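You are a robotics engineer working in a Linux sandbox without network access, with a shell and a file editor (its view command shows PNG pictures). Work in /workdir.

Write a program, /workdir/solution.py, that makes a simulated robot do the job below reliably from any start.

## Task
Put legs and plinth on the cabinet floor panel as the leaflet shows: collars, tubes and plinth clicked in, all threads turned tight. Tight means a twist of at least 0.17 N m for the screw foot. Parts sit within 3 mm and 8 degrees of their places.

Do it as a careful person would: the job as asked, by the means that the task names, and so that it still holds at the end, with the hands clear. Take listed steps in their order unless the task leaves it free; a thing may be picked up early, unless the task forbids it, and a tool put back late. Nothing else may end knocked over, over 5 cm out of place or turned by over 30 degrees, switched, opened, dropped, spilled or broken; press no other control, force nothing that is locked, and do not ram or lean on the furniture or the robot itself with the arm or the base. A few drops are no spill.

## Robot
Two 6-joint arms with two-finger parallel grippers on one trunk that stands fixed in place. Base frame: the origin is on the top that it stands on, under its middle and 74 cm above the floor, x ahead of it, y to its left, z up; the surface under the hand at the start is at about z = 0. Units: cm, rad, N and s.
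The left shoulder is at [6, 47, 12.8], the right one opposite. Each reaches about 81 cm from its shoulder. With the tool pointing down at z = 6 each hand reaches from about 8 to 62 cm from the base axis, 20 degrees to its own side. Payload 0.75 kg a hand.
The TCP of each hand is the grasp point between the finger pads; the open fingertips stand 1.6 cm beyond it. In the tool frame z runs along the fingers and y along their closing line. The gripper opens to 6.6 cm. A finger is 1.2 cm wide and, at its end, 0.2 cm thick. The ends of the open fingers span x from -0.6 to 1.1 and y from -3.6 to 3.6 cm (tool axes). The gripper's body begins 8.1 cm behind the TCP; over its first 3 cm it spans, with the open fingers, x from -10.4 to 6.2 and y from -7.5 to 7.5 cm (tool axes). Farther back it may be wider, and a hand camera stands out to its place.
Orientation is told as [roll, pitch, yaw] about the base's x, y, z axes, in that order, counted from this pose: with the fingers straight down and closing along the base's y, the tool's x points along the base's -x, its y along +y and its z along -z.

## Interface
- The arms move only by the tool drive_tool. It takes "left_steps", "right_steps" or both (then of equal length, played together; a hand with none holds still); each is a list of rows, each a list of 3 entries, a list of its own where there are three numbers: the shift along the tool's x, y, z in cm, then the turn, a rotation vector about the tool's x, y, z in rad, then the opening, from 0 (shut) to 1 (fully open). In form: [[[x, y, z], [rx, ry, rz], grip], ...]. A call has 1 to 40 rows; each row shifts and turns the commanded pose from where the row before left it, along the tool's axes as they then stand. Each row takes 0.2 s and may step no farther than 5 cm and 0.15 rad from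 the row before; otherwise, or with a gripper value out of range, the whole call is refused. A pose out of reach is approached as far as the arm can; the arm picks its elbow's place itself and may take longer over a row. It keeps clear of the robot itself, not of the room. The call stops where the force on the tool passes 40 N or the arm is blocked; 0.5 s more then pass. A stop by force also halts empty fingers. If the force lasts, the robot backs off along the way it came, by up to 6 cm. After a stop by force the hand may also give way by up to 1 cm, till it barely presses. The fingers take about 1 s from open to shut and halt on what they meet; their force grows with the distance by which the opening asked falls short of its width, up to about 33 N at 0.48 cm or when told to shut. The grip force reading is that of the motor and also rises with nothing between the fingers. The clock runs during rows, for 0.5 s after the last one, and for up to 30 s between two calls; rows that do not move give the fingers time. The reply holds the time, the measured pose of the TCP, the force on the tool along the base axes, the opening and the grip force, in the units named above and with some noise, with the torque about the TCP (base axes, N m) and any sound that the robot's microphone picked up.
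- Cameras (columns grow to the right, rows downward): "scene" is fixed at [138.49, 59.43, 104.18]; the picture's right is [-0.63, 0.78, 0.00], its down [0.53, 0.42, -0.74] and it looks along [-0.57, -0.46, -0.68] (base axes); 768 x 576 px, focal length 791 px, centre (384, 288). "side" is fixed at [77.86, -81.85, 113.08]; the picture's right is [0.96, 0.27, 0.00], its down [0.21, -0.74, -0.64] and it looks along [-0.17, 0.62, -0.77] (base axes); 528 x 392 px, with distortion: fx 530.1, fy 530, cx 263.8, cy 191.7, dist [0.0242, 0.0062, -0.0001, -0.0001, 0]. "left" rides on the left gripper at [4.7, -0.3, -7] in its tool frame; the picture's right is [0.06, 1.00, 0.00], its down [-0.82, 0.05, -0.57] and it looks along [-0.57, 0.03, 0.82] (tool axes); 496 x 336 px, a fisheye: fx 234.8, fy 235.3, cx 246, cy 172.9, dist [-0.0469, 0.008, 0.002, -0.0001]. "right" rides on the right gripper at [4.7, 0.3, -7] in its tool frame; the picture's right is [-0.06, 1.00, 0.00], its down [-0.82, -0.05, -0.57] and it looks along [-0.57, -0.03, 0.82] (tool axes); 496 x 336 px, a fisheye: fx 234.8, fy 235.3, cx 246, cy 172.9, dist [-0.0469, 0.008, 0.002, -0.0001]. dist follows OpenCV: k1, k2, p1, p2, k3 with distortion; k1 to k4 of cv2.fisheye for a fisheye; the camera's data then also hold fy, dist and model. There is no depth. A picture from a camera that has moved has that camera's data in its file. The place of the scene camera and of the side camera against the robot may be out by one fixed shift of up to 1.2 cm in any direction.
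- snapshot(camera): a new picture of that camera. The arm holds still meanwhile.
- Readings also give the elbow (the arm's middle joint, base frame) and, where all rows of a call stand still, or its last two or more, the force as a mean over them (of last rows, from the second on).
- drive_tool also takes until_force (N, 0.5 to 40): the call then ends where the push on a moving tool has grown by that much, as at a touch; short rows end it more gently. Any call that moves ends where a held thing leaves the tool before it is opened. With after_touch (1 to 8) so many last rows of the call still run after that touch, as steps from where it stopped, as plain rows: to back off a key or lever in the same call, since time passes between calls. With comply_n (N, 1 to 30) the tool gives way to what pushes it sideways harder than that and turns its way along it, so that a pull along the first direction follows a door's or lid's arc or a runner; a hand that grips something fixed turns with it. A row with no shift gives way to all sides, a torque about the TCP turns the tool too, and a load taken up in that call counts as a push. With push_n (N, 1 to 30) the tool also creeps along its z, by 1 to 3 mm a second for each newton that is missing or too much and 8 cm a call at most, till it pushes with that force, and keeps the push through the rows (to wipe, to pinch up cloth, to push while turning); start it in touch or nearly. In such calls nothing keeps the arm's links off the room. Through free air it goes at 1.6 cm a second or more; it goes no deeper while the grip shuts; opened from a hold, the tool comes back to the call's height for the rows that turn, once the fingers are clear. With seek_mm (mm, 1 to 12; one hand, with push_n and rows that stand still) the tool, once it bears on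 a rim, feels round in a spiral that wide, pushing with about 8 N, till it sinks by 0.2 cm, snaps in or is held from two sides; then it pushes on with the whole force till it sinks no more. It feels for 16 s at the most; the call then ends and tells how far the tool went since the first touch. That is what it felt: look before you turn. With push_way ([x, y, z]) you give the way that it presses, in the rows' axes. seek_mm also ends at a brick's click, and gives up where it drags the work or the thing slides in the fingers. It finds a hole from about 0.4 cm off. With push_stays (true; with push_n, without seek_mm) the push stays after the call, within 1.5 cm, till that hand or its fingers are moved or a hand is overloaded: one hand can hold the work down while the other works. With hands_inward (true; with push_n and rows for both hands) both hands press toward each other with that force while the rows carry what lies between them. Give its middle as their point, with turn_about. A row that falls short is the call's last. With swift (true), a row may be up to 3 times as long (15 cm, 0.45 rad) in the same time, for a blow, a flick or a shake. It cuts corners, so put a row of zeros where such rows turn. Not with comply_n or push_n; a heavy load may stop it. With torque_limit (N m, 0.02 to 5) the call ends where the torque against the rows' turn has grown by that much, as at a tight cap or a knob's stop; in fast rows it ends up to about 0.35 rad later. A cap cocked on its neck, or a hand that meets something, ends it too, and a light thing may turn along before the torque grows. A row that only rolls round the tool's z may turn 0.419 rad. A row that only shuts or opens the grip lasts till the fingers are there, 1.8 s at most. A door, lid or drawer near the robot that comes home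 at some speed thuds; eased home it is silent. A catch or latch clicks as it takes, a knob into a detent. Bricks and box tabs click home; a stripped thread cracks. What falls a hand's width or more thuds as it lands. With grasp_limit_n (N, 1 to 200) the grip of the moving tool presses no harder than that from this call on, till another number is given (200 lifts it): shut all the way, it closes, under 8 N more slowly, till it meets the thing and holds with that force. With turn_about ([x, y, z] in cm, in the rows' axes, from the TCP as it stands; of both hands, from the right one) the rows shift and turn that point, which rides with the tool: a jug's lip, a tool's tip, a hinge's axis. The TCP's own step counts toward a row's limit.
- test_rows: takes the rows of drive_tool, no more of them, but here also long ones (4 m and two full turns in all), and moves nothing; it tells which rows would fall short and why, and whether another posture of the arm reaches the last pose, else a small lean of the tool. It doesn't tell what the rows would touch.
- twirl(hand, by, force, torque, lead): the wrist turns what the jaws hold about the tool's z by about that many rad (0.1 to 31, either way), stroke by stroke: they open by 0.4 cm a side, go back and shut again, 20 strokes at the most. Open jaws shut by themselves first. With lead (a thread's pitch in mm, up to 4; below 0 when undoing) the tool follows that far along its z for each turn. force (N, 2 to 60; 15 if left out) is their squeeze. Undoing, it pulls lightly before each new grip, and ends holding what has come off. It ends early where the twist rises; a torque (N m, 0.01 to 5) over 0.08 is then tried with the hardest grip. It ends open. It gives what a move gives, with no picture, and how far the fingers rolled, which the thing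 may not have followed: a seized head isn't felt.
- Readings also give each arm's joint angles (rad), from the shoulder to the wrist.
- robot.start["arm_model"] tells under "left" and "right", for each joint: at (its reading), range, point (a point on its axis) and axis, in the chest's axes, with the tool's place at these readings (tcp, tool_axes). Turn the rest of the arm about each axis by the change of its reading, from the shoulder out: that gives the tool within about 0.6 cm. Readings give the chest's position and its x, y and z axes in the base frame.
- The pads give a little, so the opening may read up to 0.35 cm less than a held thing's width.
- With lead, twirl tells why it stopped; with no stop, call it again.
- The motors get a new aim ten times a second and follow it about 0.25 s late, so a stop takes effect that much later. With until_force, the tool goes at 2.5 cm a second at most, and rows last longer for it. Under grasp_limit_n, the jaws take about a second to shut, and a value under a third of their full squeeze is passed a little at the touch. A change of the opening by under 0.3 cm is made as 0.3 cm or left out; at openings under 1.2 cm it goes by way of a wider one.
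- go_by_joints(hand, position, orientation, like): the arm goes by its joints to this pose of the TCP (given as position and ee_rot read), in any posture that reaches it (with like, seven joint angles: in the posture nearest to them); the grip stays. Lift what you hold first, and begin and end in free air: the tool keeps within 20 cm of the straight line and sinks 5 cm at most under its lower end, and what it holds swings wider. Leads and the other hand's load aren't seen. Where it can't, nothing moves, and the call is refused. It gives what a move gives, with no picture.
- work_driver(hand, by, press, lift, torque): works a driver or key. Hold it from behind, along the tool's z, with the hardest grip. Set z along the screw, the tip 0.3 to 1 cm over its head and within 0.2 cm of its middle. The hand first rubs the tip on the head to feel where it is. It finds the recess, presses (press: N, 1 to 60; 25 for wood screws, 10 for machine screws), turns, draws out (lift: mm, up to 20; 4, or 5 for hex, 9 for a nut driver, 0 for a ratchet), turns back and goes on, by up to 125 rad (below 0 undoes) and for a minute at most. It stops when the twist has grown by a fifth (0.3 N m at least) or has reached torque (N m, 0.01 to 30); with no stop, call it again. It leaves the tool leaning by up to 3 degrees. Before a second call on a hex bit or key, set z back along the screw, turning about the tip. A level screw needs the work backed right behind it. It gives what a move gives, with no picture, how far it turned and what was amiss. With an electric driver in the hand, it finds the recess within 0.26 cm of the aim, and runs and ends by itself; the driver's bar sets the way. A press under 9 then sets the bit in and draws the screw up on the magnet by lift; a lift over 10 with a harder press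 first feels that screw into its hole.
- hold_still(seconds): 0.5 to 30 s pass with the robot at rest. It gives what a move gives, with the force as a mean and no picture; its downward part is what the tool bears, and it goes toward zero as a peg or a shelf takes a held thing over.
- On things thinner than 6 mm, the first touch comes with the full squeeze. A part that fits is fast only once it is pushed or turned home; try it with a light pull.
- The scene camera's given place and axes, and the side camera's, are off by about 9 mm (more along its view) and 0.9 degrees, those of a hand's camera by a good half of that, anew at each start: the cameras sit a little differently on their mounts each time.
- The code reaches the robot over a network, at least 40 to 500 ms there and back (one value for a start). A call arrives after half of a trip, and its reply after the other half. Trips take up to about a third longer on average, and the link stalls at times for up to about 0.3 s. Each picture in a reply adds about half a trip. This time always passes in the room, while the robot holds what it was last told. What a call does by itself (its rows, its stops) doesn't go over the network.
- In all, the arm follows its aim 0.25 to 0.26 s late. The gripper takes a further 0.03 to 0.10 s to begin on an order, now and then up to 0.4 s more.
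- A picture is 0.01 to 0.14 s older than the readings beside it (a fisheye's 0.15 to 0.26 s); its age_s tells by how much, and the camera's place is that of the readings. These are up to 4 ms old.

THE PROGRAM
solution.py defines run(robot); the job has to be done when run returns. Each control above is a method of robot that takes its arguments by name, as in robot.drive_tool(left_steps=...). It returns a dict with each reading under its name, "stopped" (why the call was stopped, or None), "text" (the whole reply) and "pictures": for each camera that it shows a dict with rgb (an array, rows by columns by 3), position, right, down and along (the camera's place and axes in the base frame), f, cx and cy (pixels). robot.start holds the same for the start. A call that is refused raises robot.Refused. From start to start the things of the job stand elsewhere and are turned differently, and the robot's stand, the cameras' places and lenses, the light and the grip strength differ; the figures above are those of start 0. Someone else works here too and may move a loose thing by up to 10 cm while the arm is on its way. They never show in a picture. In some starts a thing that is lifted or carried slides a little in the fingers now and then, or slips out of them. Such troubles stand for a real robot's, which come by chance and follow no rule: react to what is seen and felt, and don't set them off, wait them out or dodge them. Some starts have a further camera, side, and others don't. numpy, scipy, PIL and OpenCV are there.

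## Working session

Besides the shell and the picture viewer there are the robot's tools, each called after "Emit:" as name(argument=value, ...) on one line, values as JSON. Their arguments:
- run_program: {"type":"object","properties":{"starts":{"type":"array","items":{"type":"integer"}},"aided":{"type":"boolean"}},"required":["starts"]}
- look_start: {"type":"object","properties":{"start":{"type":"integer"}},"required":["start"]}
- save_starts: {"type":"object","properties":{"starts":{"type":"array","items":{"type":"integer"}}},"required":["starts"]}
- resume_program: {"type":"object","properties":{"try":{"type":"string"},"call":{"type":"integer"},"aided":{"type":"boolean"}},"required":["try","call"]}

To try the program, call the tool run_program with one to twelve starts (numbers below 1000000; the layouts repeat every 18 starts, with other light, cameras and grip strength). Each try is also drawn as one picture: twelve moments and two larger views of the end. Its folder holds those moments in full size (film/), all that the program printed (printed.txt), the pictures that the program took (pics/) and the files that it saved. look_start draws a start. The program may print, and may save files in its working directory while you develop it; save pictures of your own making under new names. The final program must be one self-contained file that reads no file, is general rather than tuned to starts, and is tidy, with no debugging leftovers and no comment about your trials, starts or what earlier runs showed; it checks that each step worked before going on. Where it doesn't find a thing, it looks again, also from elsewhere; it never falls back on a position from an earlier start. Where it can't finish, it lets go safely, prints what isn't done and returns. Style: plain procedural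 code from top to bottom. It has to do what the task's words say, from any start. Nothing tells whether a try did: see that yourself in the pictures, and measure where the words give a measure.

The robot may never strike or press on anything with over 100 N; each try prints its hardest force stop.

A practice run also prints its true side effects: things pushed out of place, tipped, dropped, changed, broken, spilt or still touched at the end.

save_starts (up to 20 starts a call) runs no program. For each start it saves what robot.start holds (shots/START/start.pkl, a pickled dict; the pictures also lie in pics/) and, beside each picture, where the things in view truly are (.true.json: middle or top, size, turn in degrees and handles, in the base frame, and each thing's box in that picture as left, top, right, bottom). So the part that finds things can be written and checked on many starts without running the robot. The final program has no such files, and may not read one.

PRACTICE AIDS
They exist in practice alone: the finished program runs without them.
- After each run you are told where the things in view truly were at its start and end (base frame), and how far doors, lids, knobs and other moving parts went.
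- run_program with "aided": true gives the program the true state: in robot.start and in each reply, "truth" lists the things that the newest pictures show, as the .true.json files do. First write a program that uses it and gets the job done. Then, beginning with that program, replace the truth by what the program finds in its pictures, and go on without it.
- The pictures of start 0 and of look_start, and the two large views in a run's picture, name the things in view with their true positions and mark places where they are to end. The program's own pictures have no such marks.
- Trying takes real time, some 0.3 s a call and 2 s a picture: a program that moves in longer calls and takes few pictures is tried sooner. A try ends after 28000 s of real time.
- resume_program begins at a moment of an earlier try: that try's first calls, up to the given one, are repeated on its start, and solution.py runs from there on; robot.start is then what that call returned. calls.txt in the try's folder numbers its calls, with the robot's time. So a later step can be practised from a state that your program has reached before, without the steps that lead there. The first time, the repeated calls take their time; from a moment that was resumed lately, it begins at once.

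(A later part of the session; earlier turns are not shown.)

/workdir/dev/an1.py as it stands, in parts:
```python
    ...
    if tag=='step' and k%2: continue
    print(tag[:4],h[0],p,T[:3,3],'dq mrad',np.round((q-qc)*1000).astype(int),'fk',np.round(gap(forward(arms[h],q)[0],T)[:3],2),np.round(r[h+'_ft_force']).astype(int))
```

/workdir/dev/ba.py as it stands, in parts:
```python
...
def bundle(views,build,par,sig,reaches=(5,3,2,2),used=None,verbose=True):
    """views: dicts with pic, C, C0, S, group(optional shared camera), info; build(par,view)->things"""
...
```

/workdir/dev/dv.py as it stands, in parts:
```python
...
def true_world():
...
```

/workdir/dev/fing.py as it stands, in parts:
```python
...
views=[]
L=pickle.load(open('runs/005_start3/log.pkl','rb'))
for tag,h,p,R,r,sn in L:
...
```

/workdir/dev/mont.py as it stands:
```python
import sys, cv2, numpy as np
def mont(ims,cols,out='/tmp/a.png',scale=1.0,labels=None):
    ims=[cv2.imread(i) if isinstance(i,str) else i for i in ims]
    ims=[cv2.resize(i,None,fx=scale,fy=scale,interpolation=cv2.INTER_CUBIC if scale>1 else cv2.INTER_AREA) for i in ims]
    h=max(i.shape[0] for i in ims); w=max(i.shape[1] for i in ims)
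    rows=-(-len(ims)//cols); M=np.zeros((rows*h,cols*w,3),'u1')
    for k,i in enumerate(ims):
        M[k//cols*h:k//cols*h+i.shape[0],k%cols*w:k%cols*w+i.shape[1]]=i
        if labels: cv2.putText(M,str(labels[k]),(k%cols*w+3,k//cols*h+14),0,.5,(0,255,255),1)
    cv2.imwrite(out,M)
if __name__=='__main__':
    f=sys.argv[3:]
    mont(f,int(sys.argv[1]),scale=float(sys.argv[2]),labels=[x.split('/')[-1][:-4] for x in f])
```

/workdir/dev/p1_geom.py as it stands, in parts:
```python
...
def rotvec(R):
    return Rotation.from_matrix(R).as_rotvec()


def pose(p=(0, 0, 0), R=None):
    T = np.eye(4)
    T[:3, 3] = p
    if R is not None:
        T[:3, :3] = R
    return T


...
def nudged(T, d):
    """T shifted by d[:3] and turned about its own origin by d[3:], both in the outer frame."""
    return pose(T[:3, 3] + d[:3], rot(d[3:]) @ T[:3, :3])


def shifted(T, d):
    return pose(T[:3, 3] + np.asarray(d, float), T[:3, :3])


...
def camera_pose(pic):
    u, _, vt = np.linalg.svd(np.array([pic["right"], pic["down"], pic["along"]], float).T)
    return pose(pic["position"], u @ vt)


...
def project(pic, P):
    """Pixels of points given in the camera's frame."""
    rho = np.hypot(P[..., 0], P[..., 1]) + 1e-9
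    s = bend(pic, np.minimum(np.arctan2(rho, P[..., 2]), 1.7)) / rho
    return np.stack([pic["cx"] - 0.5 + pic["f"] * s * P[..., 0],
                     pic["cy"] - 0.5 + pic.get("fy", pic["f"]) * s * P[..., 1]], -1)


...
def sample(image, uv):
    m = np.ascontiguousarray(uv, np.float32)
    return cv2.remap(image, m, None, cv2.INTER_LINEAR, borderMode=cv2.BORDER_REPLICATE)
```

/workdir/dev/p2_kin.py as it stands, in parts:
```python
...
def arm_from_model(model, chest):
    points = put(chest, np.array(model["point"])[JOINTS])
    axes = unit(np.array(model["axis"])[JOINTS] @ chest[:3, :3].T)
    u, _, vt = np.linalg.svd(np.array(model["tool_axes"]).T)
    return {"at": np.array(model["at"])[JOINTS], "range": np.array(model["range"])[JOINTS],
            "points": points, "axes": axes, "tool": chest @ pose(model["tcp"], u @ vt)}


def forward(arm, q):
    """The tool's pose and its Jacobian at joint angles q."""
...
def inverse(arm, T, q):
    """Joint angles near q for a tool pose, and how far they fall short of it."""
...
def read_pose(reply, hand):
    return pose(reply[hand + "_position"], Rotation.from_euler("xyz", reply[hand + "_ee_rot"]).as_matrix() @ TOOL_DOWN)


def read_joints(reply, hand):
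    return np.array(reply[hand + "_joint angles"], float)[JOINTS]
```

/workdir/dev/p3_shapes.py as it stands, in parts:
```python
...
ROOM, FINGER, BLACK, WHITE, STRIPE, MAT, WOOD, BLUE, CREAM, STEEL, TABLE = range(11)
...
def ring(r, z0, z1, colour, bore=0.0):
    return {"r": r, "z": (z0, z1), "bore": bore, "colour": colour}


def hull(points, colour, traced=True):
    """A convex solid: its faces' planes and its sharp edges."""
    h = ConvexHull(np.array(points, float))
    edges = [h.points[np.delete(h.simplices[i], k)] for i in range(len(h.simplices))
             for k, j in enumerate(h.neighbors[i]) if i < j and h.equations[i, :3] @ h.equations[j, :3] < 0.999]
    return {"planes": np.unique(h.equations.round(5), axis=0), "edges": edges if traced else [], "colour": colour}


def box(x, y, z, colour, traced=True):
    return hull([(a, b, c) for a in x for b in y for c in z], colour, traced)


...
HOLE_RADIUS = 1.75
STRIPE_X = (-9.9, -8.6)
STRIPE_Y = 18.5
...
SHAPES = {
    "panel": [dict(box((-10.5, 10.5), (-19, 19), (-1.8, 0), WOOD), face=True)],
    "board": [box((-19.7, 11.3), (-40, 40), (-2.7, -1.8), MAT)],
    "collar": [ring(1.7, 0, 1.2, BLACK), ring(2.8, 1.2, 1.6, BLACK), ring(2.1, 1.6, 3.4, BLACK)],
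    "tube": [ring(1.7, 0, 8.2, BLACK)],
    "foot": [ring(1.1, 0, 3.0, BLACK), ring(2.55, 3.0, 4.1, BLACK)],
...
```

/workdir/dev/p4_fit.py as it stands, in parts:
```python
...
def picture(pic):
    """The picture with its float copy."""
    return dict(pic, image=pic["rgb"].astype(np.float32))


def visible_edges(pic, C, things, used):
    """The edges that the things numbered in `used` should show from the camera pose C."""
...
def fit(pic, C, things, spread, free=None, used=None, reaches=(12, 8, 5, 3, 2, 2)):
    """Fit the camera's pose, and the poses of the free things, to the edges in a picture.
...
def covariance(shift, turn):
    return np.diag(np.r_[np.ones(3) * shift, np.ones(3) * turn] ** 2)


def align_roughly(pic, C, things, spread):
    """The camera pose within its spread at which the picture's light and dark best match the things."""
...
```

View /tmp/a.png

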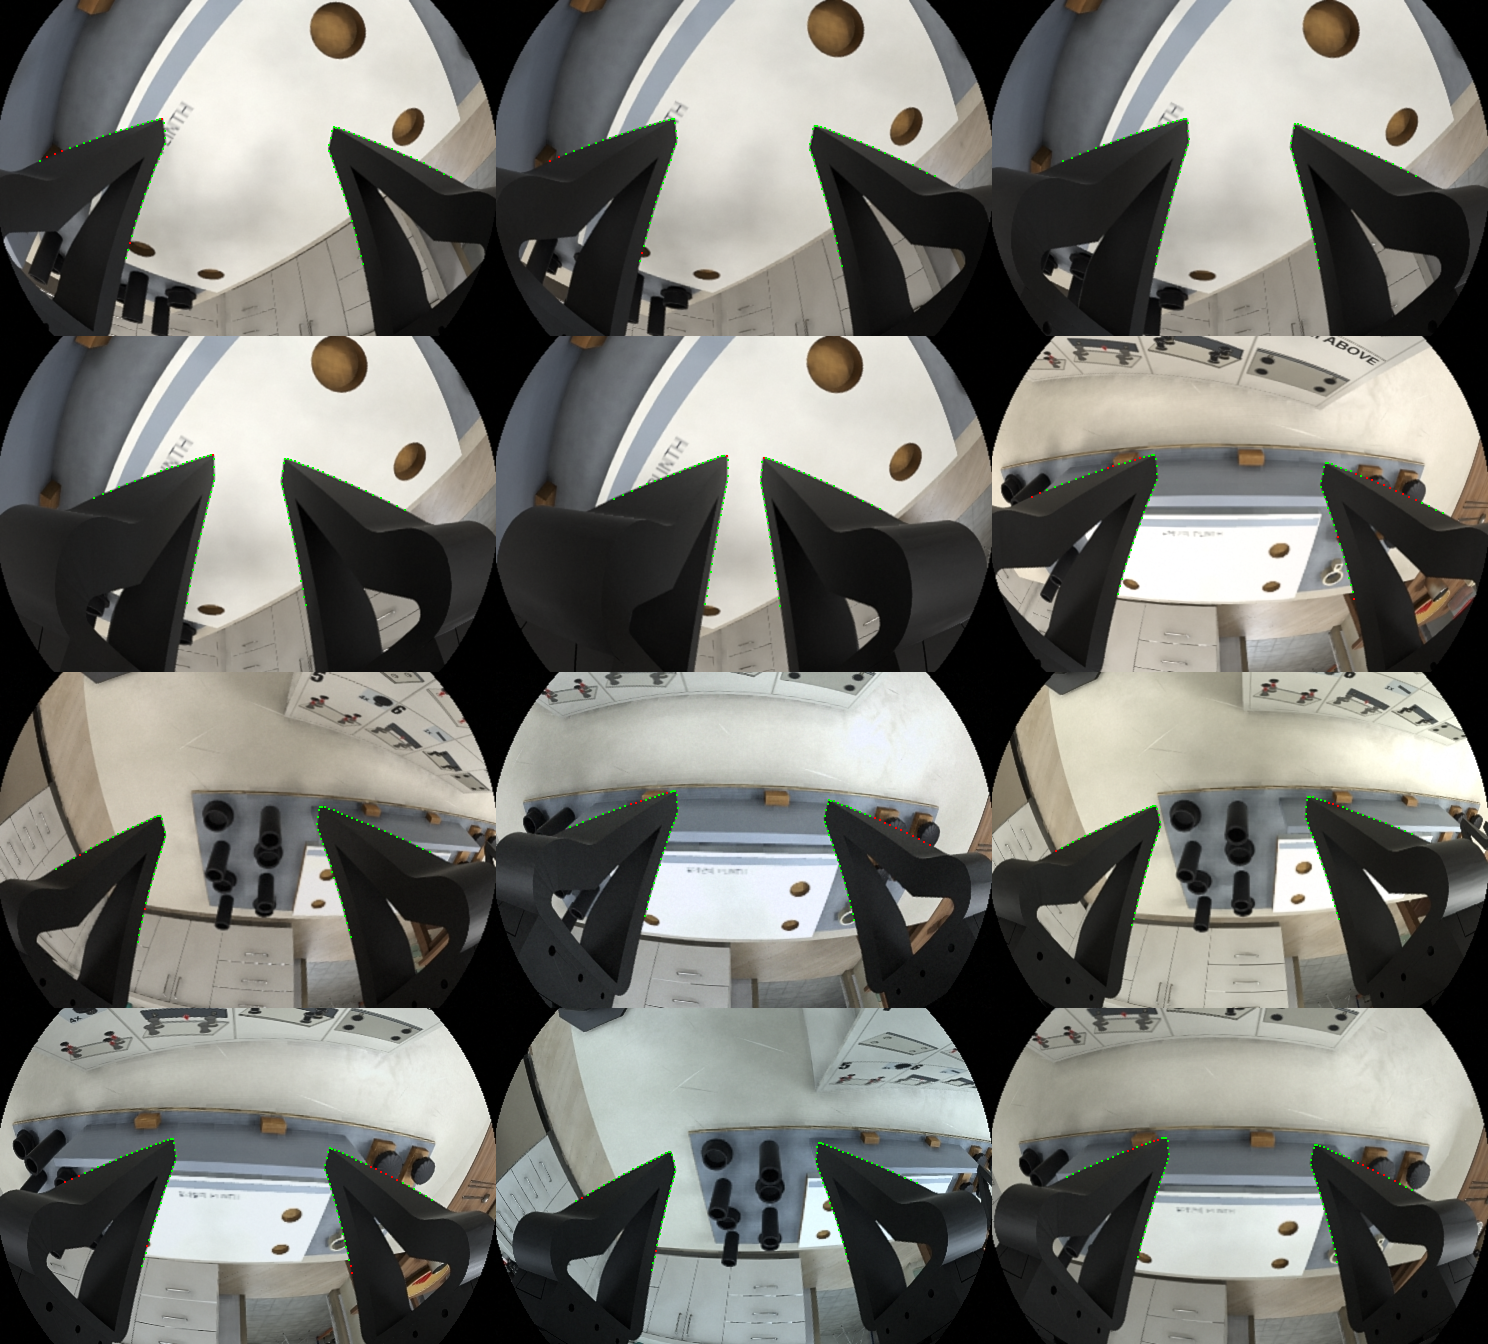

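```bash
cd /workdir; cat >> dev/p3_shapes.py <<'EOF'


def finger_shape(side):
    tip = [(x, side * y, 1.63) for x in (-0.17, 0.82) for y in (0, 0.18)]
    root = [(x, side * y, -3) for x in (-1.79, 1.75) for y in (0.44, 2.16)]
    blade = hull(tip + root, FINGER, False)
    blade["edges"] = [np.array(e) for e in ((tip[0], tip[2]), (tip[0], root[0]), (tip[3], root[3]))]
    heel = [(x, side * y, z) for y in (0.4, 3.6) for x, z in ((-2, -3), (1.8, -3), (2.7, -4.4), (2.7, -6), (1.8, -8), (-3.2, -8))]
    return [blade, hull(heel, FINGER, False)]


FINGERS = {side: finger_shape(side) for side in (-1, 1)}


def fingers(tool, width):
    return [{"kind": "finger", "T": tool @ pose([0, side * width / 2, 0]), "shape": FINGERS[side]} for side in (-1, 1)]
EOF
cat >> dev/p4_fit.py <<'EOF'


def fit_mount(pic, mount, width):
    """Where the hand's camera really sits, told by the outline of the fingers, and the share of it that was found."""
    blades = [{"kind": "blade", "T": f["T"], "shape": [dict(f["shape"][0], colour=BLACK)]} for f in fingers(np.eye(4), width)]
    edges = visible_edges(pic, mount, blades, [0, 1])
    P = np.array([put(blades[k]["T"], p) for k, p in zip(edges["owner"], edges["local"])])
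    outward = np.where(edges["sides"][:, :1] == BLACK, 3, -3) * edges["normal"]
    grey = np.log(cv2.GaussianBlur(pic["image"].mean(2), (0, 0), 1.5) + 20)
    span = np.arange(-1.8, 1.81, 0.15)
    tries = np.stack(np.meshgrid(span, span, span), -1).reshape(-1, 3)
    uv = project(pic, (P - mount[:3, 3] - tries[:, None]) @ mount[:3, :3])
    score = np.clip(sample(grey, uv + outward) - sample(grey, uv - outward), -1, 0.8).mean(1)
    mount, _, seen = fit(pic, shifted(mount, tries[score.argmax()]), blades, covariance(0.5, 0.005), reaches=(8, 5, 3, 2, 2))
    return mount, seen[:, 1].sum() / max(seen[:, 0].sum(), 1)
EOF
cat > dev/parts.py <<'EOF'
exec(open('/workdir/dev/ba.py').read())
def build(p,v):
    global HOLES,HOLE_RADIUS,STRIPE_X,STRIPE_Y
    HOLES=np.array([[p['hx1'],-p['hy'],0],[p['hx2'],-p['hy'],0],[p['hx1'],p['hy'],0],[p['hx2'],p['hy'],0]]); HOLE_RADIUS=p['hr']; STRIPE_X=(p['s0'],p['s1'])
    SHAPES['board']=[box((-19.7,11.3),(-40,40),(-2.7,p['bz']),WOOD),box((-19.7+p['bi'],11.3-p['bi']),(-40+p['bi'],40-p['bi']),(-2.6,-1.8),MAT),box((-30,14),(-50,43),(-3,-2.7),TABLE,False)]
    SHAPES['board']+=[box((p['rx0'],p['rx1']),(y-p['rw'],y+p['rw']),(-1.8,p['rz']),WOOD) for y in (26.2,35.2)]
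    SHAPES['board']+=[box((p['px']-59.2+s*p['q0'],p['px']-59.2+s*p['q1']),(y-p['qw'],y+p['qw']),(-1.8,p['qz']),WOOD) for y in (-p['qy'],p['qy']) for s in (-1,1)]
    SHAPES['collar']=[ring(p['c0'],0,p['cz0'],BLACK),ring(p['c1'],p['cz0'],p['cz1'],BLACK),ring(p['c2'],p['cz1'],p['cz2'],BLACK)]
    SHAPES['tube']=[ring(p['tr'],0,p['tz'],BLACK)]
    SHAPES['foot']=[ring(p['f0'],0,p['fz0'],BLACK),ring(p['f1'],p['fz0'],p['fz1'],BLACK)]
    SHAPES['clip']=[ring(p['k0'],0,p['kz'],CREAM,p['k1']),box((p['l0'],p['l1']),(-p['lw'],p['lw']),(0,p['kz']),CREAM),box((p['l1'],-2.1),(-p['nw'],p['nw']),(0,p['kz']),CREAM)]
    SHAPES['plinth']=[box((-p['pt'],p['pt']),(-19,19),(0,p['pz']),BLUE)]
    W=true_world()
    for t in W:
        if t['kind']=='clip': t['T'][0,3]=p['kx']
        if t['kind']=='plinth': t['T'][0,3]=p['px']
    return W+fingers(v['C']@inv(v['X']),v['w'])
par=dict(hx1=-3.75,hx2=5.75,hy=13.5,hr=1.75,s0=-9.9,s1=-8.6,bz=-2.0,bi=.15,rx0=-17.9,rx1=-4.2,rw=1.7,rz=-.4,px=41.9,q0=.65,q1=1.9,qw=1.5,qy=8,qz=.4,
 c0=1.7,cz0=1.2,c1=2.8,cz1=1.6,c2=2.1,cz2=3.4,tr=1.7,tz=8.2,f0=1.1,fz0=3.1,f1=2.55,fz1=4.1,k0=2.25,k1=1.8,kz=1.6,l0=-4.25,l1=-2.6,lw=.8,nw=.5,kx=64.5,pt=.6,pz=9.2)
sig={k:.3 for k in par}
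if __name__=='__main__':
  views=[]
  for run in ('004_start12','005_start3'):
    L=pickle.load(open(f'runs/{run}/log.pkl','rb')); XX={}
    for l in L:
        h,p,R,r,sn=l[-5:]
        if sn is None or r[h+'_width']<6: continue
        pic=picture(sn['pictures'][h]); T=read_pose(r,h); X0=inv(T)@camera_pose(pic)
        if h not in XX: XX[h]=fit_mount(pic,X0,6.6)[0]; XX[h+'e']=np.zeros(6)
        X=XX[h]; v=dict(pic=pic,X=X,w=6.6,C=nudged(T,XX[h+'e'])@X,S=covariance(1,.06))
        v['C']=align_roughly(pic,v['C'],build(par,v),v['S'] if not XX[h+'e'].any() else covariance(.5,.02)); v['C'],_,seen=fit(pic,v['C'],build(par,v),v['S']); v['C0']=v['C']; v['T']=T; v['q']=read_joints(r,h); v['h']=h; v['run']=run
        print(run,h,p,seen.sum(0)); 
        if seen[:,1].sum()>.4*seen[:,0].sum(): views.append(v); XX[h+'e']=gap(v['C']@inv(X),T)
  par=bundle(views,build,par,sig,reaches=(6,4,3,2,2))
  pickle.dump((par,views),open('/tmp/ba.pkl','wb'))
  for v in views:
    g=gap(v['C']@inv(v['X']),v['T']); print(v['run'],v['h'],v['q'],g[:3],np.degrees(g[3:]))
EOF
time python3 dev/parts.py
```

```text
004_start12 right [ 42. -25.  26.] [456.87 402.91]
004_start12 right [ 50. -25.  16.] [516.96 451.29]
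004_start12 right [ 55. -10.  16.] [404.   288.09]
004_start12 right [ 60. -11.  16.] [226.33 147.78]
004_start12 right [64.7 -8.  12. ] [157.64 111.54]
004_start12 right [55. -8. 14.] [343.86 245.94]
004_start12 right [55. -8. 22.] [763.89 528.41]
004_start12 left [42. 25. 20.] [494.31 364.44]
004_start12 left [46. 36. 14.] [512.95 393.51]
004_start12 left [58. 36. 10.] [427.46 272.18]
004_start12 left [55. 19. 10.] [474.04 275.19]
004_start12 left [50. 12. 16.] [464.44 275.52]
004_start12 left [64.7 19.   8. ] [141.94 105.71]
005_start3 right [ 42. -25.  28.] [450.88 401.54]
005_start3 right [ 50. -25.  16.] [505.78 442.05]
005_start3 right [ 56. -20.  16.] [557.44 471.37]
005_start3 right [ 60. -26.  16.] [435.76 350.81]
005_start3 right [ 62. -12.  16.] [245.47 165.67]
005_start3 right [55. -6. 16.] [362.72 255.87]
005_start3 right [60. -6. 18.] [217.93 155.2 ]
005_start3 right [60. -6. 18.] [220.24 162.15]
005_start3 right [60. -6. 18.] [267.56 200.77]
005_start3 right [60. -6. 18.] [269.55 205.6 ]
005_start3 left [44. 30. 18.] [489.42 379.8 ]
005_start3 left [48. 36. 12.] [529.34 404.32]
005_start3 left [58. 36.  8.] [407.67 270.62]
005_start3 left [62. 36.  8.] [250.92 161.92]
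005_start3 left [55. 19. 12.] [397.49 249.43]
005_start3 left [52. 14. 18.] [550.84 427.37]
005_start3 left [50. 14. 16.] [387.34 216.09]
005_start3 left [50. 16. 16.] [493.71 298.66]
005_start3 left [51. 17.  9.] [232.2  104.51]
005_start3 left [54. 12.  9.] [326.95 254.49]
reach 6 median res 0.191
reach 4 median res 0.145
reach 3 median res 0.14
reach 2 median res 0.136
reach 2 median res 0.136
{'hx1': (-3.515, 0.007), 'hx2': (5.991, 0.009), 'hy': (13.5, 0.006), 'hr': (1.712, 0.012), 's0': (-9.797, 0.006), 's1': (-8.411, 0.006), 'bz': (-2.024, 0.015), 'bi': (0.233, 0.015), 'rx0': (-18.201, 0.024), 'rx1': (-4.021, 0.019), 'rw': (1.988, 0.009), 'rz': (-0.409, 0.043), 'px': (41.898, 0.016), 'q0': (0.631, 0.026), 'q1': (1.997, 0.024), 'qw': (1.473, 0.04), 'qy': (7.989, 0.035), 'qz': (0.393, 0.06), 'c0': (1.503, 0.071), 'cz0': (1.003, 0.021), 'c1': (2.788, 0.005), 'cz1': (1.36, 0.026), 'c2': (2.122, 0.01), 'cz2': (3.322, 0.019), 'tr': (1.663, 0.004), 'tz': (8.099, 0.018), 'f0': (1.167, 0.042), 'fz0': (2.894, 0.021), 'f1': (2.549, 0.005), 'fz1': (3.959, 0.018), 'k0': (2.233, 0.006), 'k1': (1.748, 0.011), 'kz': (1.608, 0.017), 'l0': (-4.144, 0.029), 'l1': (-2.593, 0.045), 'lw': (0.787, 0.009), 'nw': (0.583, 0.063), 'kx': (64.485, 0.015), 'pt': (0.584, 0.021), 'pz': (9.369, 0.051)}
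004_start12 right [0.56 0.22 1.17 0.   1.75 0.06] [ 0.17 -0.32  0.08] [-1.69  0.92 -4.22]
004_start12 right [0.47 0.48 1.11 0.01 1.57 0.  ] [ 0.1  -0.27 -0.03] [-1.66  0.93 -4.05]
004_start12 right [0.65 0.7  0.79 0.   1.27 0.  ] [ 0.15 -0.27 -0.27] [-0.58  1.57 -4.02]
004_start12 right [0.59 0.65 1.04 0.   0.79 0.  ] [ 0.11 -0.13 -0.48] [ 0.45  2.17 -3.24]
004_start12 right [ 0.59  0.88  0.72  0.01  0.81 -0.  ] [ 0.14 -0.13 -0.51] [ 0.7   2.24 -3.11]
004_start12 right [ 0.67  0.71  0.94  0.    1.02 -0.  ] [ 0.1  -0.31 -0.4 ] [-0.35  1.76 -3.69]
004_start12 right [ 0.67  0.63  0.84  0.    1.11 -2.9 ] [ 0.2  -0.27 -0.42] [-0.32  2.61 -3.58]
004_start12 left [0.54 0.24 1.38 0.01 1.55 0.  ] [0.12 0.5  0.05] [ 0.63  1.9  -1.64]
004_start12 left [ 0.27  0.22  1.58  0.01  1.35 -0.01] [-0.01  0.32  0.02] [ 0.27  2.01 -1.71]
004_start12 left [ 0.2   0.65  1.03  0.02  1.47 -0.01] [0.   0.25 0.02] [ 0.16  1.89 -1.71]
004_start12 left [0.52 0.82 0.7  0.01 1.62 0.  ] [0.06 0.44 0.07] [ 0.57  1.72 -1.67]
004_start12 left [0.66 0.95 0.27 0.01 1.93 0.  ] [-0.31  1.02 -0.18] [ 0.93  1.9  -1.67]
004_start12 left [ 0.44  0.89  0.69  0.01  1.16 -0.01] [ 0.1   0.36 -0.21] [ 1.1   1.35 -1.41]
005_start3 right [0.55 0.23 1.08 0.01 1.82 0.06] [ 0.34 -0.2  -0.01] [-5.13 -0.79  2.91]
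005_start3 right [ 0.46  0.48  1.11  0.01  1.56 -0.01] [ 0.23 -0.16 -0.15] [-5.19 -0.56  4.07]
005_start3 right [ 0.48  0.55  1.02  0.01  1.28 -0.01] [ 0.16  0.03 -0.35] [-5.91 -0.99  3.69]
005_start3 right [ 0.37  0.56  1.09  0.01  1.13 -0.01] [ 0.05  0.17 -0.39] [-6.19 -0.56  4.  ]
005_start3 right [ 0.55  0.7   0.87  0.01  0.94 -0.01] [-0.03  0.4  -0.63] [-6.52 -2.02  3.23]
005_start3 right [ 0.69  0.91  0.41  0.    1.44 -0.01] [-0.09 -0.18 -0.63] [-5.52 -2.18  2.2 ]
005_start3 right [ 0.65  0.83  0.66  0.01  1.   -0.  ] [-0.06  0.28 -0.72] [-6.37 -2.5   2.68]
005_start3 right [ 0.65  0.81  0.7   0.    0.98 -0.  ] [-0.06  0.31 -0.7 ] [-6.37 -2.46  2.82]
005_start3 right [0.65 0.76 0.7  0.   0.98 0.  ] [-0.05  0.33 -0.69] [-6.47 -2.49  2.57]
005_start3 right [ 0.65  0.78  0.69  0.01  0.98 -0.01] [-0.03  0.31 -0.71] [-6.42 -2.59  2.55]
005_start3 left [0.42 0.19 1.47 0.01 1.48 0.  ] [ 0.04  0.36 -0.04] [ 1.77  1.72 -1.07]
005_start3 left [ 0.25  0.28  1.53  0.01  1.32 -0.01] [-0.04  0.25 -0.05] [ 1.38  2.05 -1.26]
005_start3 left [ 0.21  0.59  1.19  0.02  1.26 -0.01] [-0.08  0.16 -0.1 ] [ 1.37  1.89 -1.21]
005_start3 left [ 0.2   0.58  1.31  0.01  0.88 -0.01] [-0.02  0.07 -0.29] [ 1.46  2.02 -1.34]
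005_start3 left [ 0.51  0.86  0.56  0.01  1.71 -0.  ] [-0.1   0.41 -0.11] [ 1.66  1.48 -0.88]
005_start3 left [ 0.62  0.68  0.77  0.01  1.52 -1.  ] [ 0.05  0.42 -0.21] [ 2.35  1.13 -0.81]
005_start3 left [ 0.64  0.59  0.99  0.01  1.39 -2.  ] [ 0.11  0.43 -0.2 ] [ 2.36  0.83 -1.  ]
005_start3 left [ 0.61  0.59  0.92  0.01  1.52 -2.3 ] [ 0.1   0.39 -0.13] [ 2.29  0.94 -0.94]
005_start3 left [ 0.59  0.71  0.93  0.01  1.49 -2.3 ] [ 0.1   0.39 -0.06] [ 2.26  1.3  -1.19]
005_start3 left [ 0.62  0.84  0.7   0.01  1.45 -0.3 ] [ 0.01  0.41 -0.18] [ 2.21  1.24 -0.92]
real	1m13.365s
user	1m18.638s
sys	0m0.539s
```

```bash
cd /workdir; cat > dev/an4.py <<'EOF'
exec(open('/workdir/dev/dv.py').read())
par,views=pickle.load(open('/tmp/ba.pkl','rb'))
s=pickle.load(open('shots/3/start.pkl','rb'))
arms={h:arm_from_model(s['arm_model'][h],pose(s['chest position'])) for h in('left','right')}
def feats(arm,q,T,mode):
    T_,J=forward(arm,q); R=T[:3,:3]; Z=np.zeros((3,3))
    F=[J*.04,np.vstack([np.eye(3),Z])*1.0]
    if mode>=1: F+=[np.vstack([R,Z])*.7,np.vstack([Z,R])*.02]
    if mode>=2:
        tau=J[2]-10*np.cross(J[3:].T,R[:,2])[:,2]
        F+=[J*tau*0.0005]
    if mode>=3: F+=[np.vstack([np.cross(np.eye(3),T[:3,3]-arm['points'][0]).T,np.eye(3)])*.01]
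    return np.hstack(F)
for run in ('004_start12','005_start3'):
  for h in ('left','right'):
    V=[v for v in views if v['run']==run and v['h']==h]
    y=np.concatenate([gap(v['C']@inv(v['X']),v['T']) for v in V]); w=np.tile([20,20,20,400,400,400],len(V))
    for mode in range(4):
        A=np.vstack([feats(arms[h],v['q'],v['T'],mode) for v in V])
        th=np.linalg.solve((A.T*w*w)@A+np.eye(A.shape[1]),(A.T*w*w)@y)
        r=(y-A@th).reshape(-1,6)*[1,1,1,57.3,57.3,57.3]
        print(run,h,mode,np.sqrt((r**2).mean(0)),np.degrees(th[:6]*.04),th[6:] if mode<2 else '')
EOF
python3 dev/an4.py
cat > dev/an5.py <<'EOF'
exec(open('/workdir/dev/parts.py').read().split("if __name__")[0])
par,views=pickle.load(open('/tmp/ba.pkl','rb'))
def rect(v,o,ex,ey,w,h,s=60):
    U,V=np.meshgrid(np.arange(-w,w,1/s),np.arange(-h,h,1/s))
    P=np.array(o)+U[...,None]*np.array(ex)+V[...,None]*np.array(ey)
    im=sample(v['pic']['image'],project(v['pic'],put(inv(v['C']),P)))[...,::-1]
    im=(255*(im/255)**.7).clip(0,255).astype('u1').copy()
    for a in np.arange(-w,w,.5):
        for b in np.arange(-h,h,.5): cv2.circle(im,(int((a+w)*s),int((b+h)*s)),1,(0,0,255) if a%1==0 and b%1==0 else (255,0,0),-1)
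    return im
V={(v['run'][:3],i):v for i,v in enumerate(views)}
for k,v in V.items(): print(k,v['h'],v['C'][:3,3],end='; ')
ims=[rect(views[26],[63.5,31.7,2.5],[1,0,0],[0,1,0],4,3),rect(views[26],[63.5,40.7,2.5],[1,0,0],[0,1,0],4,3),rect(views[14],[43.3,-20.5,9.1],[1,0,0],[0,1,0],4,3),
 rect(views[14],[51.1,-20.5,4.3],[1,0,0],[0,1,0],4,3),rect(views[-2],[42.5,19,5],[0,1,0],[0,0,-1],4,3),rect(views[-3],[42.5,19,5],[0,1,0],[0,0,-1],4,3),
 rect(views[-2],[44,19,5],[1,0,0],[0,0,-1],4,3),rect(views[14],[44,-8,5],[1,0,0],[0,0,-1],4,3),rect(views[1],[44,-8,5],[1,0,0],[0,0,-1],4,3)]
mont(ims,3)
EOF
python3 dev/an5.py
```

```text
004_start12 left 0 [0.1  0.09 0.07 0.07 0.14 0.07] [-0.14 -0.16 -2.24  0.3   4.32 -1.76] [ 0.61  0.13 -1.29]
004_start12 left 1 [0.09 0.07 0.06 0.07 0.15 0.08] [ 0.03 -0.1  -2.86  0.21  4.15 -1.29] [ 0.52 -0.34 -1.28  0.6   0.86  0.39  0.08  0.63  0.25]
004_start12 left 2 [0.08 0.07 0.04 0.09 0.09 0.08] [ 0.06 -0.28 -1.11  0.2   4.08 -1.26] 
004_start12 left 3 [0.08 0.07 0.04 0.06 0.08 0.08] [ 0.06 -0.55 -1.09  0.22  4.13 -1.25] 
004_start12 right 0 [0.02 0.04 0.03 0.12 0.22 0.09] [ 0.1   0.63 -0.48 -1.03  1.54  4.27] [0.26 0.09 0.25]
004_start12 right 1 [0.02 0.03 0.03 0.06 0.07 0.08] [ 0.12  0.53 -0.22 -1.    1.6   3.4 ] [ 0.37  0.11  0.33 -0.02  0.03  0.    0.06 -0.3   0.76]
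004_start12 right 2 [0.02 0.03 0.03 0.06 0.06 0.08] [ 0.13  0.43 -0.06 -1.    1.59  3.41] 
004_start12 right 3 [0.02 0.03 0.03 0.05 0.06 0.07] [ 0.12  0.69 -0.03 -1.01  1.59  3.41] 
005_start3 left 0 [0.03 0.02 0.02 0.15 0.14 0.05] [ 0.18  0.26 -0.6  -1.    2.57 -0.81] [ 0.52 -0.12 -0.13]
005_start3 left 1 [0.02 0.01 0.02 0.07 0.1  0.05] [ 0.29  0.27 -0.54 -1.03  2.37 -0.56] [ 0.53 -0.03 -0.03  0.06  0.    0.1   0.14  0.12  0.12]
005_start3 left 2 [0.01 0.01 0.02 0.07 0.09 0.05] [ 0.29  0.61 -0.47 -1.04  2.31 -0.56] 
005_start3 left 3 [0.01 0.02 0.02 0.07 0.09 0.05] [ 0.3   0.67 -0.36 -0.95  2.28 -0.55] 
005_start3 right 0 [0.03 0.03 0.02 0.07 0.09 0.14] [ 0.9   1.55 -2.86 -4.86  3.16 -2.88] [-0.18  0.66 -0.29]
005_start3 right 1 [0.03 0.03 0.02 0.06 0.09 0.1 ] [ 0.96  1.37 -2.25 -4.55  2.55 -2.35] [ 0.11  0.35 -0.1   0.15  0.36  0.04  0.3   0.17 -0.51]
005_start3 right 2 [0.02 0.02 0.02 0.06 0.08 0.1 ] [ 0.99  1.65 -1.57 -4.55  2.58 -2.33] 
005_start3 right 3 [0.02 0.02 0.02 0.06 0.07 0.1 ] [ 0.94  1.43 -1.65 -4.51  2.65 -2.34] 
('004', 0) right [ 37.47 -26.62  33.49]; ('004', 1) right [ 45.42 -26.52  23.42]; ('004', 2) right [ 49.16 -13.95  20.81]; ('004', 3) right [ 53.09 -14.77  15.9 ]; ('004', 4) right [ 57.47 -12.07  13.66]; ('004', 5) right [ 49.34 -12.12  15.62]; ('004', 6) right [56.57 -9.13 27.95]; ('004', 7) left [38.05 27.78 26.99]; ('004', 8) left [41.16 37.32 21.67]; ('004', 9) left [52.66 37.12 17.7 ]; ('004', 10) left [50.25 21.86 17.99]; ('004', 11) left [45.86 16.57 23.19]; ('004', 12) left [57.8  22.73 12.88]; ('005', 13) right [ 37.24 -26.63  34.93]; ('005', 14) right [ 45.46 -26.84  22.86]; ('005', 15) right [ 49.95 -23.    20.82]; ('005', 16) right [ 53.46 -27.83  18.71]; ('005', 17) right [ 54.93 -15.87  17.87]; ('005', 18) right [ 49.29 -10.39  19.14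]; ('005', 19) right [53.57 -9.83 17.18]; ('005', 20) right [ 53.39 -10.06  17.22]; ('005', 21) right [ 53.17 -10.24  19.49]; ('005', 22) right [ 53.44 -10.3   19.14]; ('005', 23) left [40.23 31.58 25.19]; ('005', 24) left [44.12 36.85 19.41]; ('005', 25) left [53.18 36.75 14.36]; ('005', 26) left [55.98 36.7  10.73]; ('005', 27) left [51.53 21.25 18.66]; ('005', 28) left [51.45 19.01 22.08]; ('005', 29) left [52.9  17.1  20.92]; ('005', 30) left [53.47 17.67 22.86]; ('005', 31) left [55.16 18.42 16.05]; ('005', 32) left [50.78 16.05 15.19]; 
```

View /tmp/a.png

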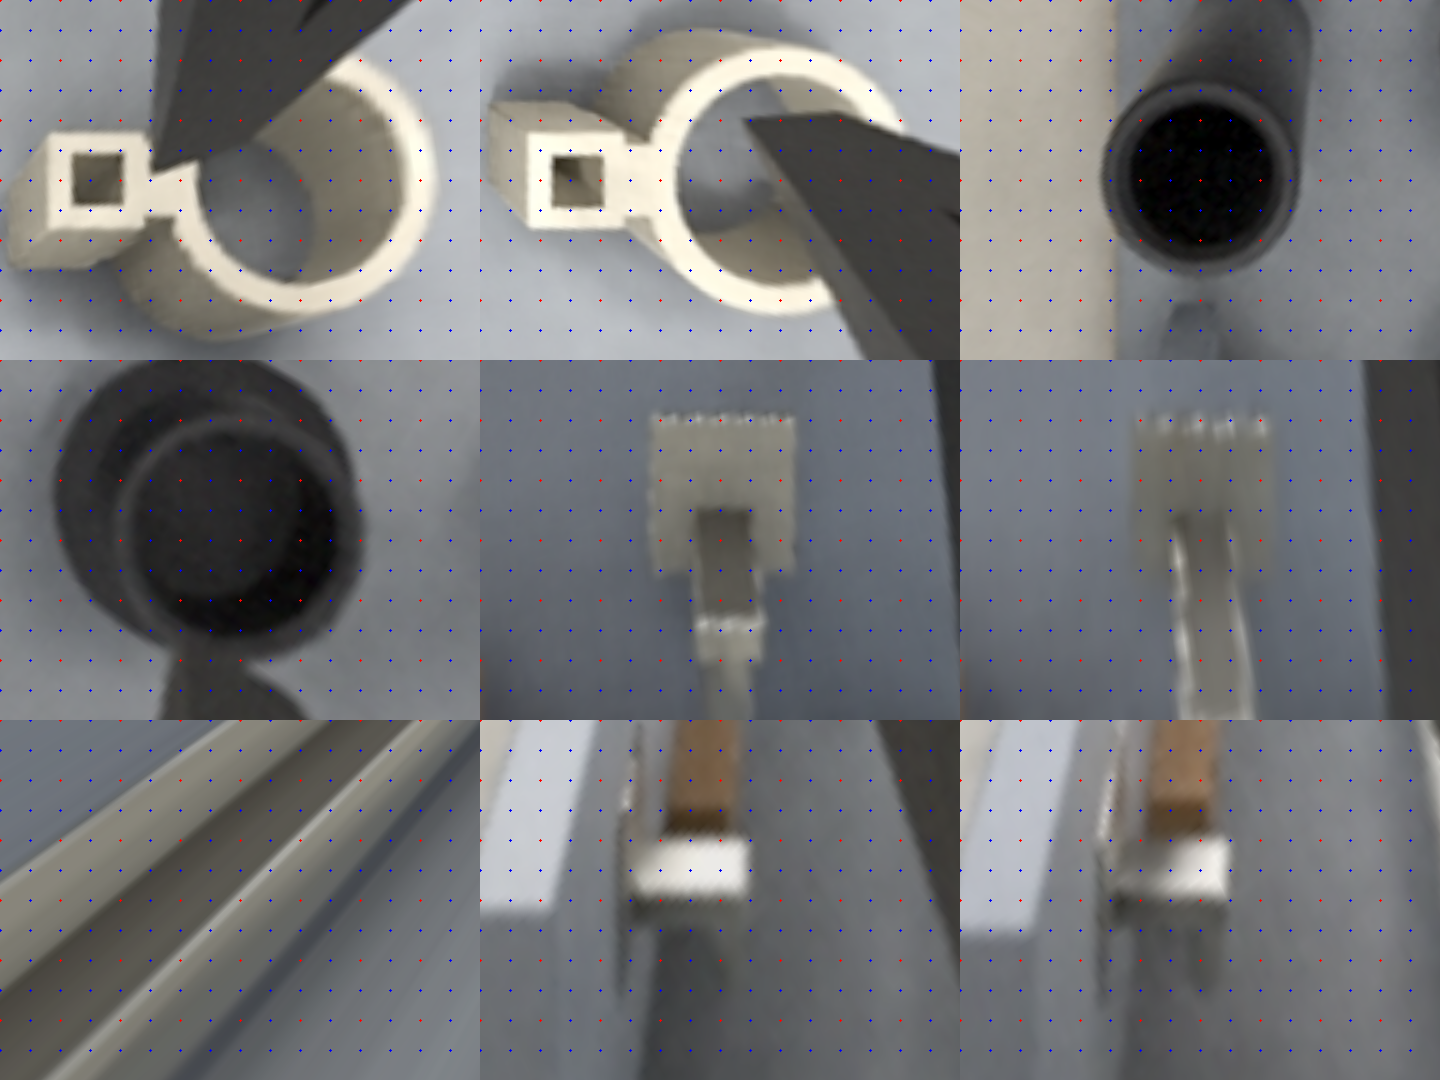

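```bash
cd /workdir; cat > dev/an6.py <<'EOF'
exec(open('/workdir/dev/dv.py').read())
s=pickle.load(open('shots/3/start.pkl','rb'))
arms={h:arm_from_model(s['arm_model'][h],pose(s['chest position'])) for h in('left','right')}
D=[]
for tag,h,p,R,r,sn in pickle.load(open('runs/005_start3/log.pkl','rb')):
    q=read_joints(r,h); qc,_=inverse(arms[h],pose(p,R),q); qr,_=inverse(arms[h],read_pose(r,h),q)
    J=forward(arms[h],q)[1]; tau=J[:3].T@np.array(r[h+'_ft_force'])/100+J[3:].T@np.array(r[h+'_moment'])
    D.append(np.r_[q-qc,tau,tag=='step',qr-q])
D=np.array(D)
ims=[]
for j in range(6):
    im=np.full((300,480,3),255,'u1'); sx=np.abs(D[:,j]).max(); sy=np.abs(D[:,6+j]).max()
    cv2.line(im,(240,0),(240,300),(0,0,0)); cv2.line(im,(0,150),(480,150),(0,0,0))
    for d in D: cv2.circle(im,(int(240+230*d[j]/sx),int(150-140*d[6+j]/sy)),2,(255,0,0) if d[12] else (0,0,255),-1)
    cv2.putText(im,f'j{j} dq {sx:.3f} tau {sy:.2f}',(5,20),0,.6,(0,0,0)); ims.append(im)
    m=D[:,12]>0; print(j,np.polyfit(D[m,j],D[m,6+j],1))
print('pose-derived minus read joints mrad',D[:,13:].mean(0)*1000,D[:,13:].std(0)*1000)
mont(ims,3)
EOF
python3 dev/an6.py
```

```text
0 [147.86   0.1 ]
1 [-69.69   2.32]
2 [311.68   3.8 ]
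3 [-12.15   0.04]
4 [-422.18    4.6 ]
5 [-6.7  0. ]
pose-derived minus read joints mrad [ 0.31  0.94 -2.06 -0.21  1.38  0.11] [0.7  1.27 2.5  1.11 1.78 1.2 ]
```

View /tmp/a.png

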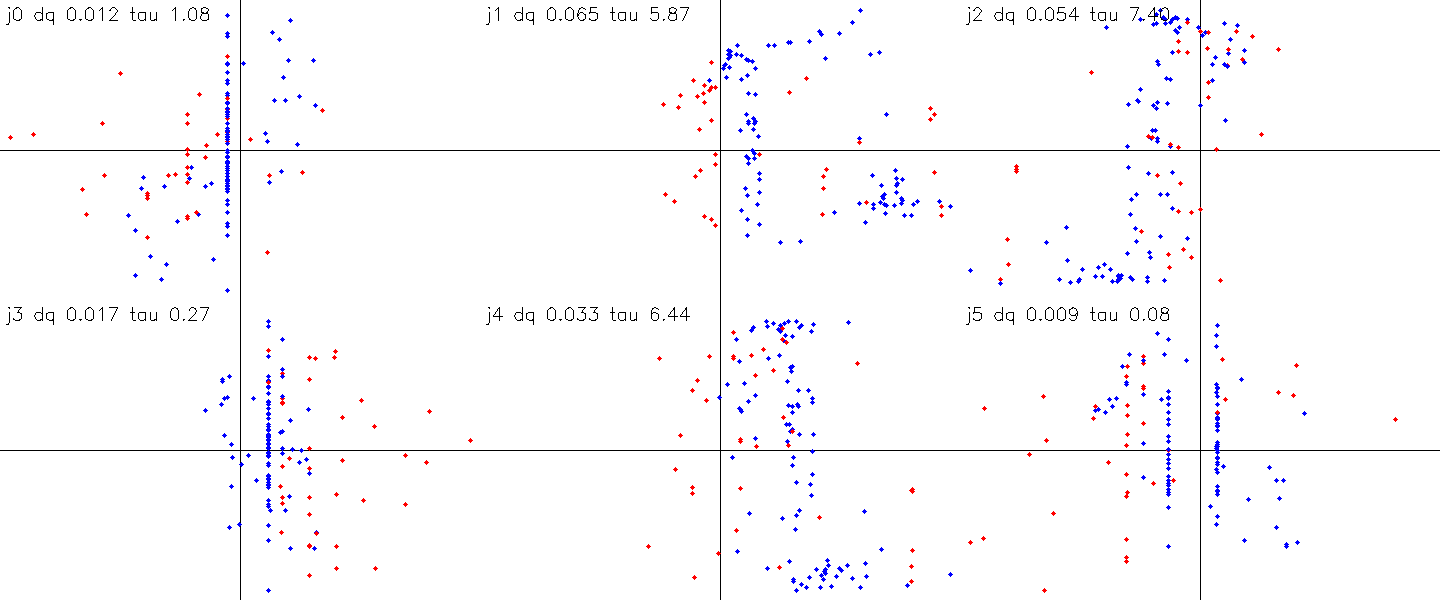

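```bash
cd /workdir; cat > dev/an7.py <<'EOF'
exec(open('/workdir/dev/dv.py').read())
np.set_printoptions(precision=3)
s=pickle.load(open('shots/3/start.pkl','rb'))
arms={h:arm_from_model(s['arm_model'][h],pose(s['chest position'])) for h in('left','right')}
L=pickle.load(open('runs/005_start3/log.pkl','rb'))
P=np.array([l[4]['left_position']+l[4]['left_ee_rot']+l[4]['left_joint angles']+l[4]['chest position']+[l[4]['left_width']] for l in L if l[0]=='step']); print(P.std(0)*1000); print(P[::12])
for h in ('left','right'):
    A=[];B=[]
    for tag,hh,p,R,r,sn in L:
        if hh==h and sn:
            C=camera_pose(sn['pictures'][h]); T=read_pose(r,h); F=forward(arms[h],read_joints(r,h))[0]
            A.append(np.r_[(inv(T)@C)[:3,3],rotvec((inv(T)@C)[:3,:3])]); B.append(np.r_[(inv(F)@C)[:3,3],rotvec((inv(F)@C)[:3,:3])])
    print(h,np.std(A,0)*1000,np.std(B,0)*1000)
print([l[5]['text'] for l in L if l[5]][0], [l[5]['taken'] for l in L if l[5]][0])
EOF
python3 dev/an7.py
```

```text
[ 45.172  25.216 128.853   0.286   3.491   0.995   0.      3.36    0.      0.878   0.      0.      0.      0.      0.      0.      0.   ]
[[42.18  30.26  27.47  -0.009  0.011 -0.398  0.429  0.161  0.     1.21   0.009  1.782  0.031 -0.01  -0.02  12.8    6.59 ]
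 [42.17  30.26  27.62  -0.007  0.007 -0.398  0.429  0.159  0.     1.21   0.009  1.782  0.031 -0.01  -0.02  12.8    6.59 ]
 [42.14  30.29  27.69  -0.007  0.005 -0.398  0.429  0.155  0.     1.21   0.009  1.782  0.031 -0.01  -0.02  12.8    6.59 ]
 [42.1   30.3   27.77  -0.007  0.002 -0.398  0.429  0.154  0.     1.208  0.009  1.782  0.031 -0.01  -0.02  12.8    6.59 ]
 [42.08  30.29  27.82  -0.007  0.002 -0.398  0.429  0.152  0.     1.208  0.009  1.782  0.031 -0.01  -0.02  12.8    6.59 ]
 [42.09  30.32  27.86  -0.007  0.    -0.4    0.429  0.152  0.     1.208  0.009  1.782  0.031 -0.01  -0.02  12.8    6.59 ]
 [42.08  30.33  27.9   -0.007  0.    -0.4    0.429  0.15   0.     1.208  0.009  1.782  0.031 -0.01  -0.02  12.8    6.59 ]
 [42.04  30.31  27.91  -0.007 -0.002 -0.4    0.429  0.15   0.     1.208  0.009  1.782  0.031 -0.01  -0.02  12.8    6.59 ]]
left [45.679 63.87  19.783  1.34   0.876  0.565] [46.295 83.055 32.05   1.146  1.176  0.724]
right [33.164 13.494 20.107  0.994  0.786  0.624] [49.774 42.19  35.92   1.753  0.904  0.503]
taken 
```

```bash
cd /workdir; cat > dev/an8.py <<'EOF'
exec(open('/workdir/dev/dv.py').read())
s=pickle.load(open('shots/3/start.pkl','rb'))
arms={h:arm_from_model(s['arm_model'][h],pose(s['chest position'])) for h in('left','right')}
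L=[l for l in pickle.load(open('runs/005_start3/log.pkl','rb')) if l[0]=='step']
Q=np.array([read_joints(l[4],'right') for l in L]); C=np.array([inverse(arms['right'],pose(l[2],l[3]),q)[0] for l,q in zip(L,Q)])
ims=[]
for j in (0,1,2,4):
    im=np.full((330,740,3),255,'u1'); lo=min(Q[:,j].min(),C[:,j].min()); hi=max(Q[:,j].max(),C[:,j].max())
    for A,c in ((C,(0,0,255)),(Q,(255,0,0))):
        pts=np.c_[np.arange(len(A))*7.5+10,320-300*(A[:,j]-lo)/(hi-lo)].astype('i4'); cv2.polylines(im,[pts],False,c)
        for p in pts: cv2.circle(im,tuple(p),2,c,-1)
    cv2.putText(im,f'j{j} range {hi-lo:.3f}',(500,20),0,.6,(0,0,0)); ims.append(im)
mont(ims,2)
EOF
python3 dev/an8.py
```

```text
(no output)
```

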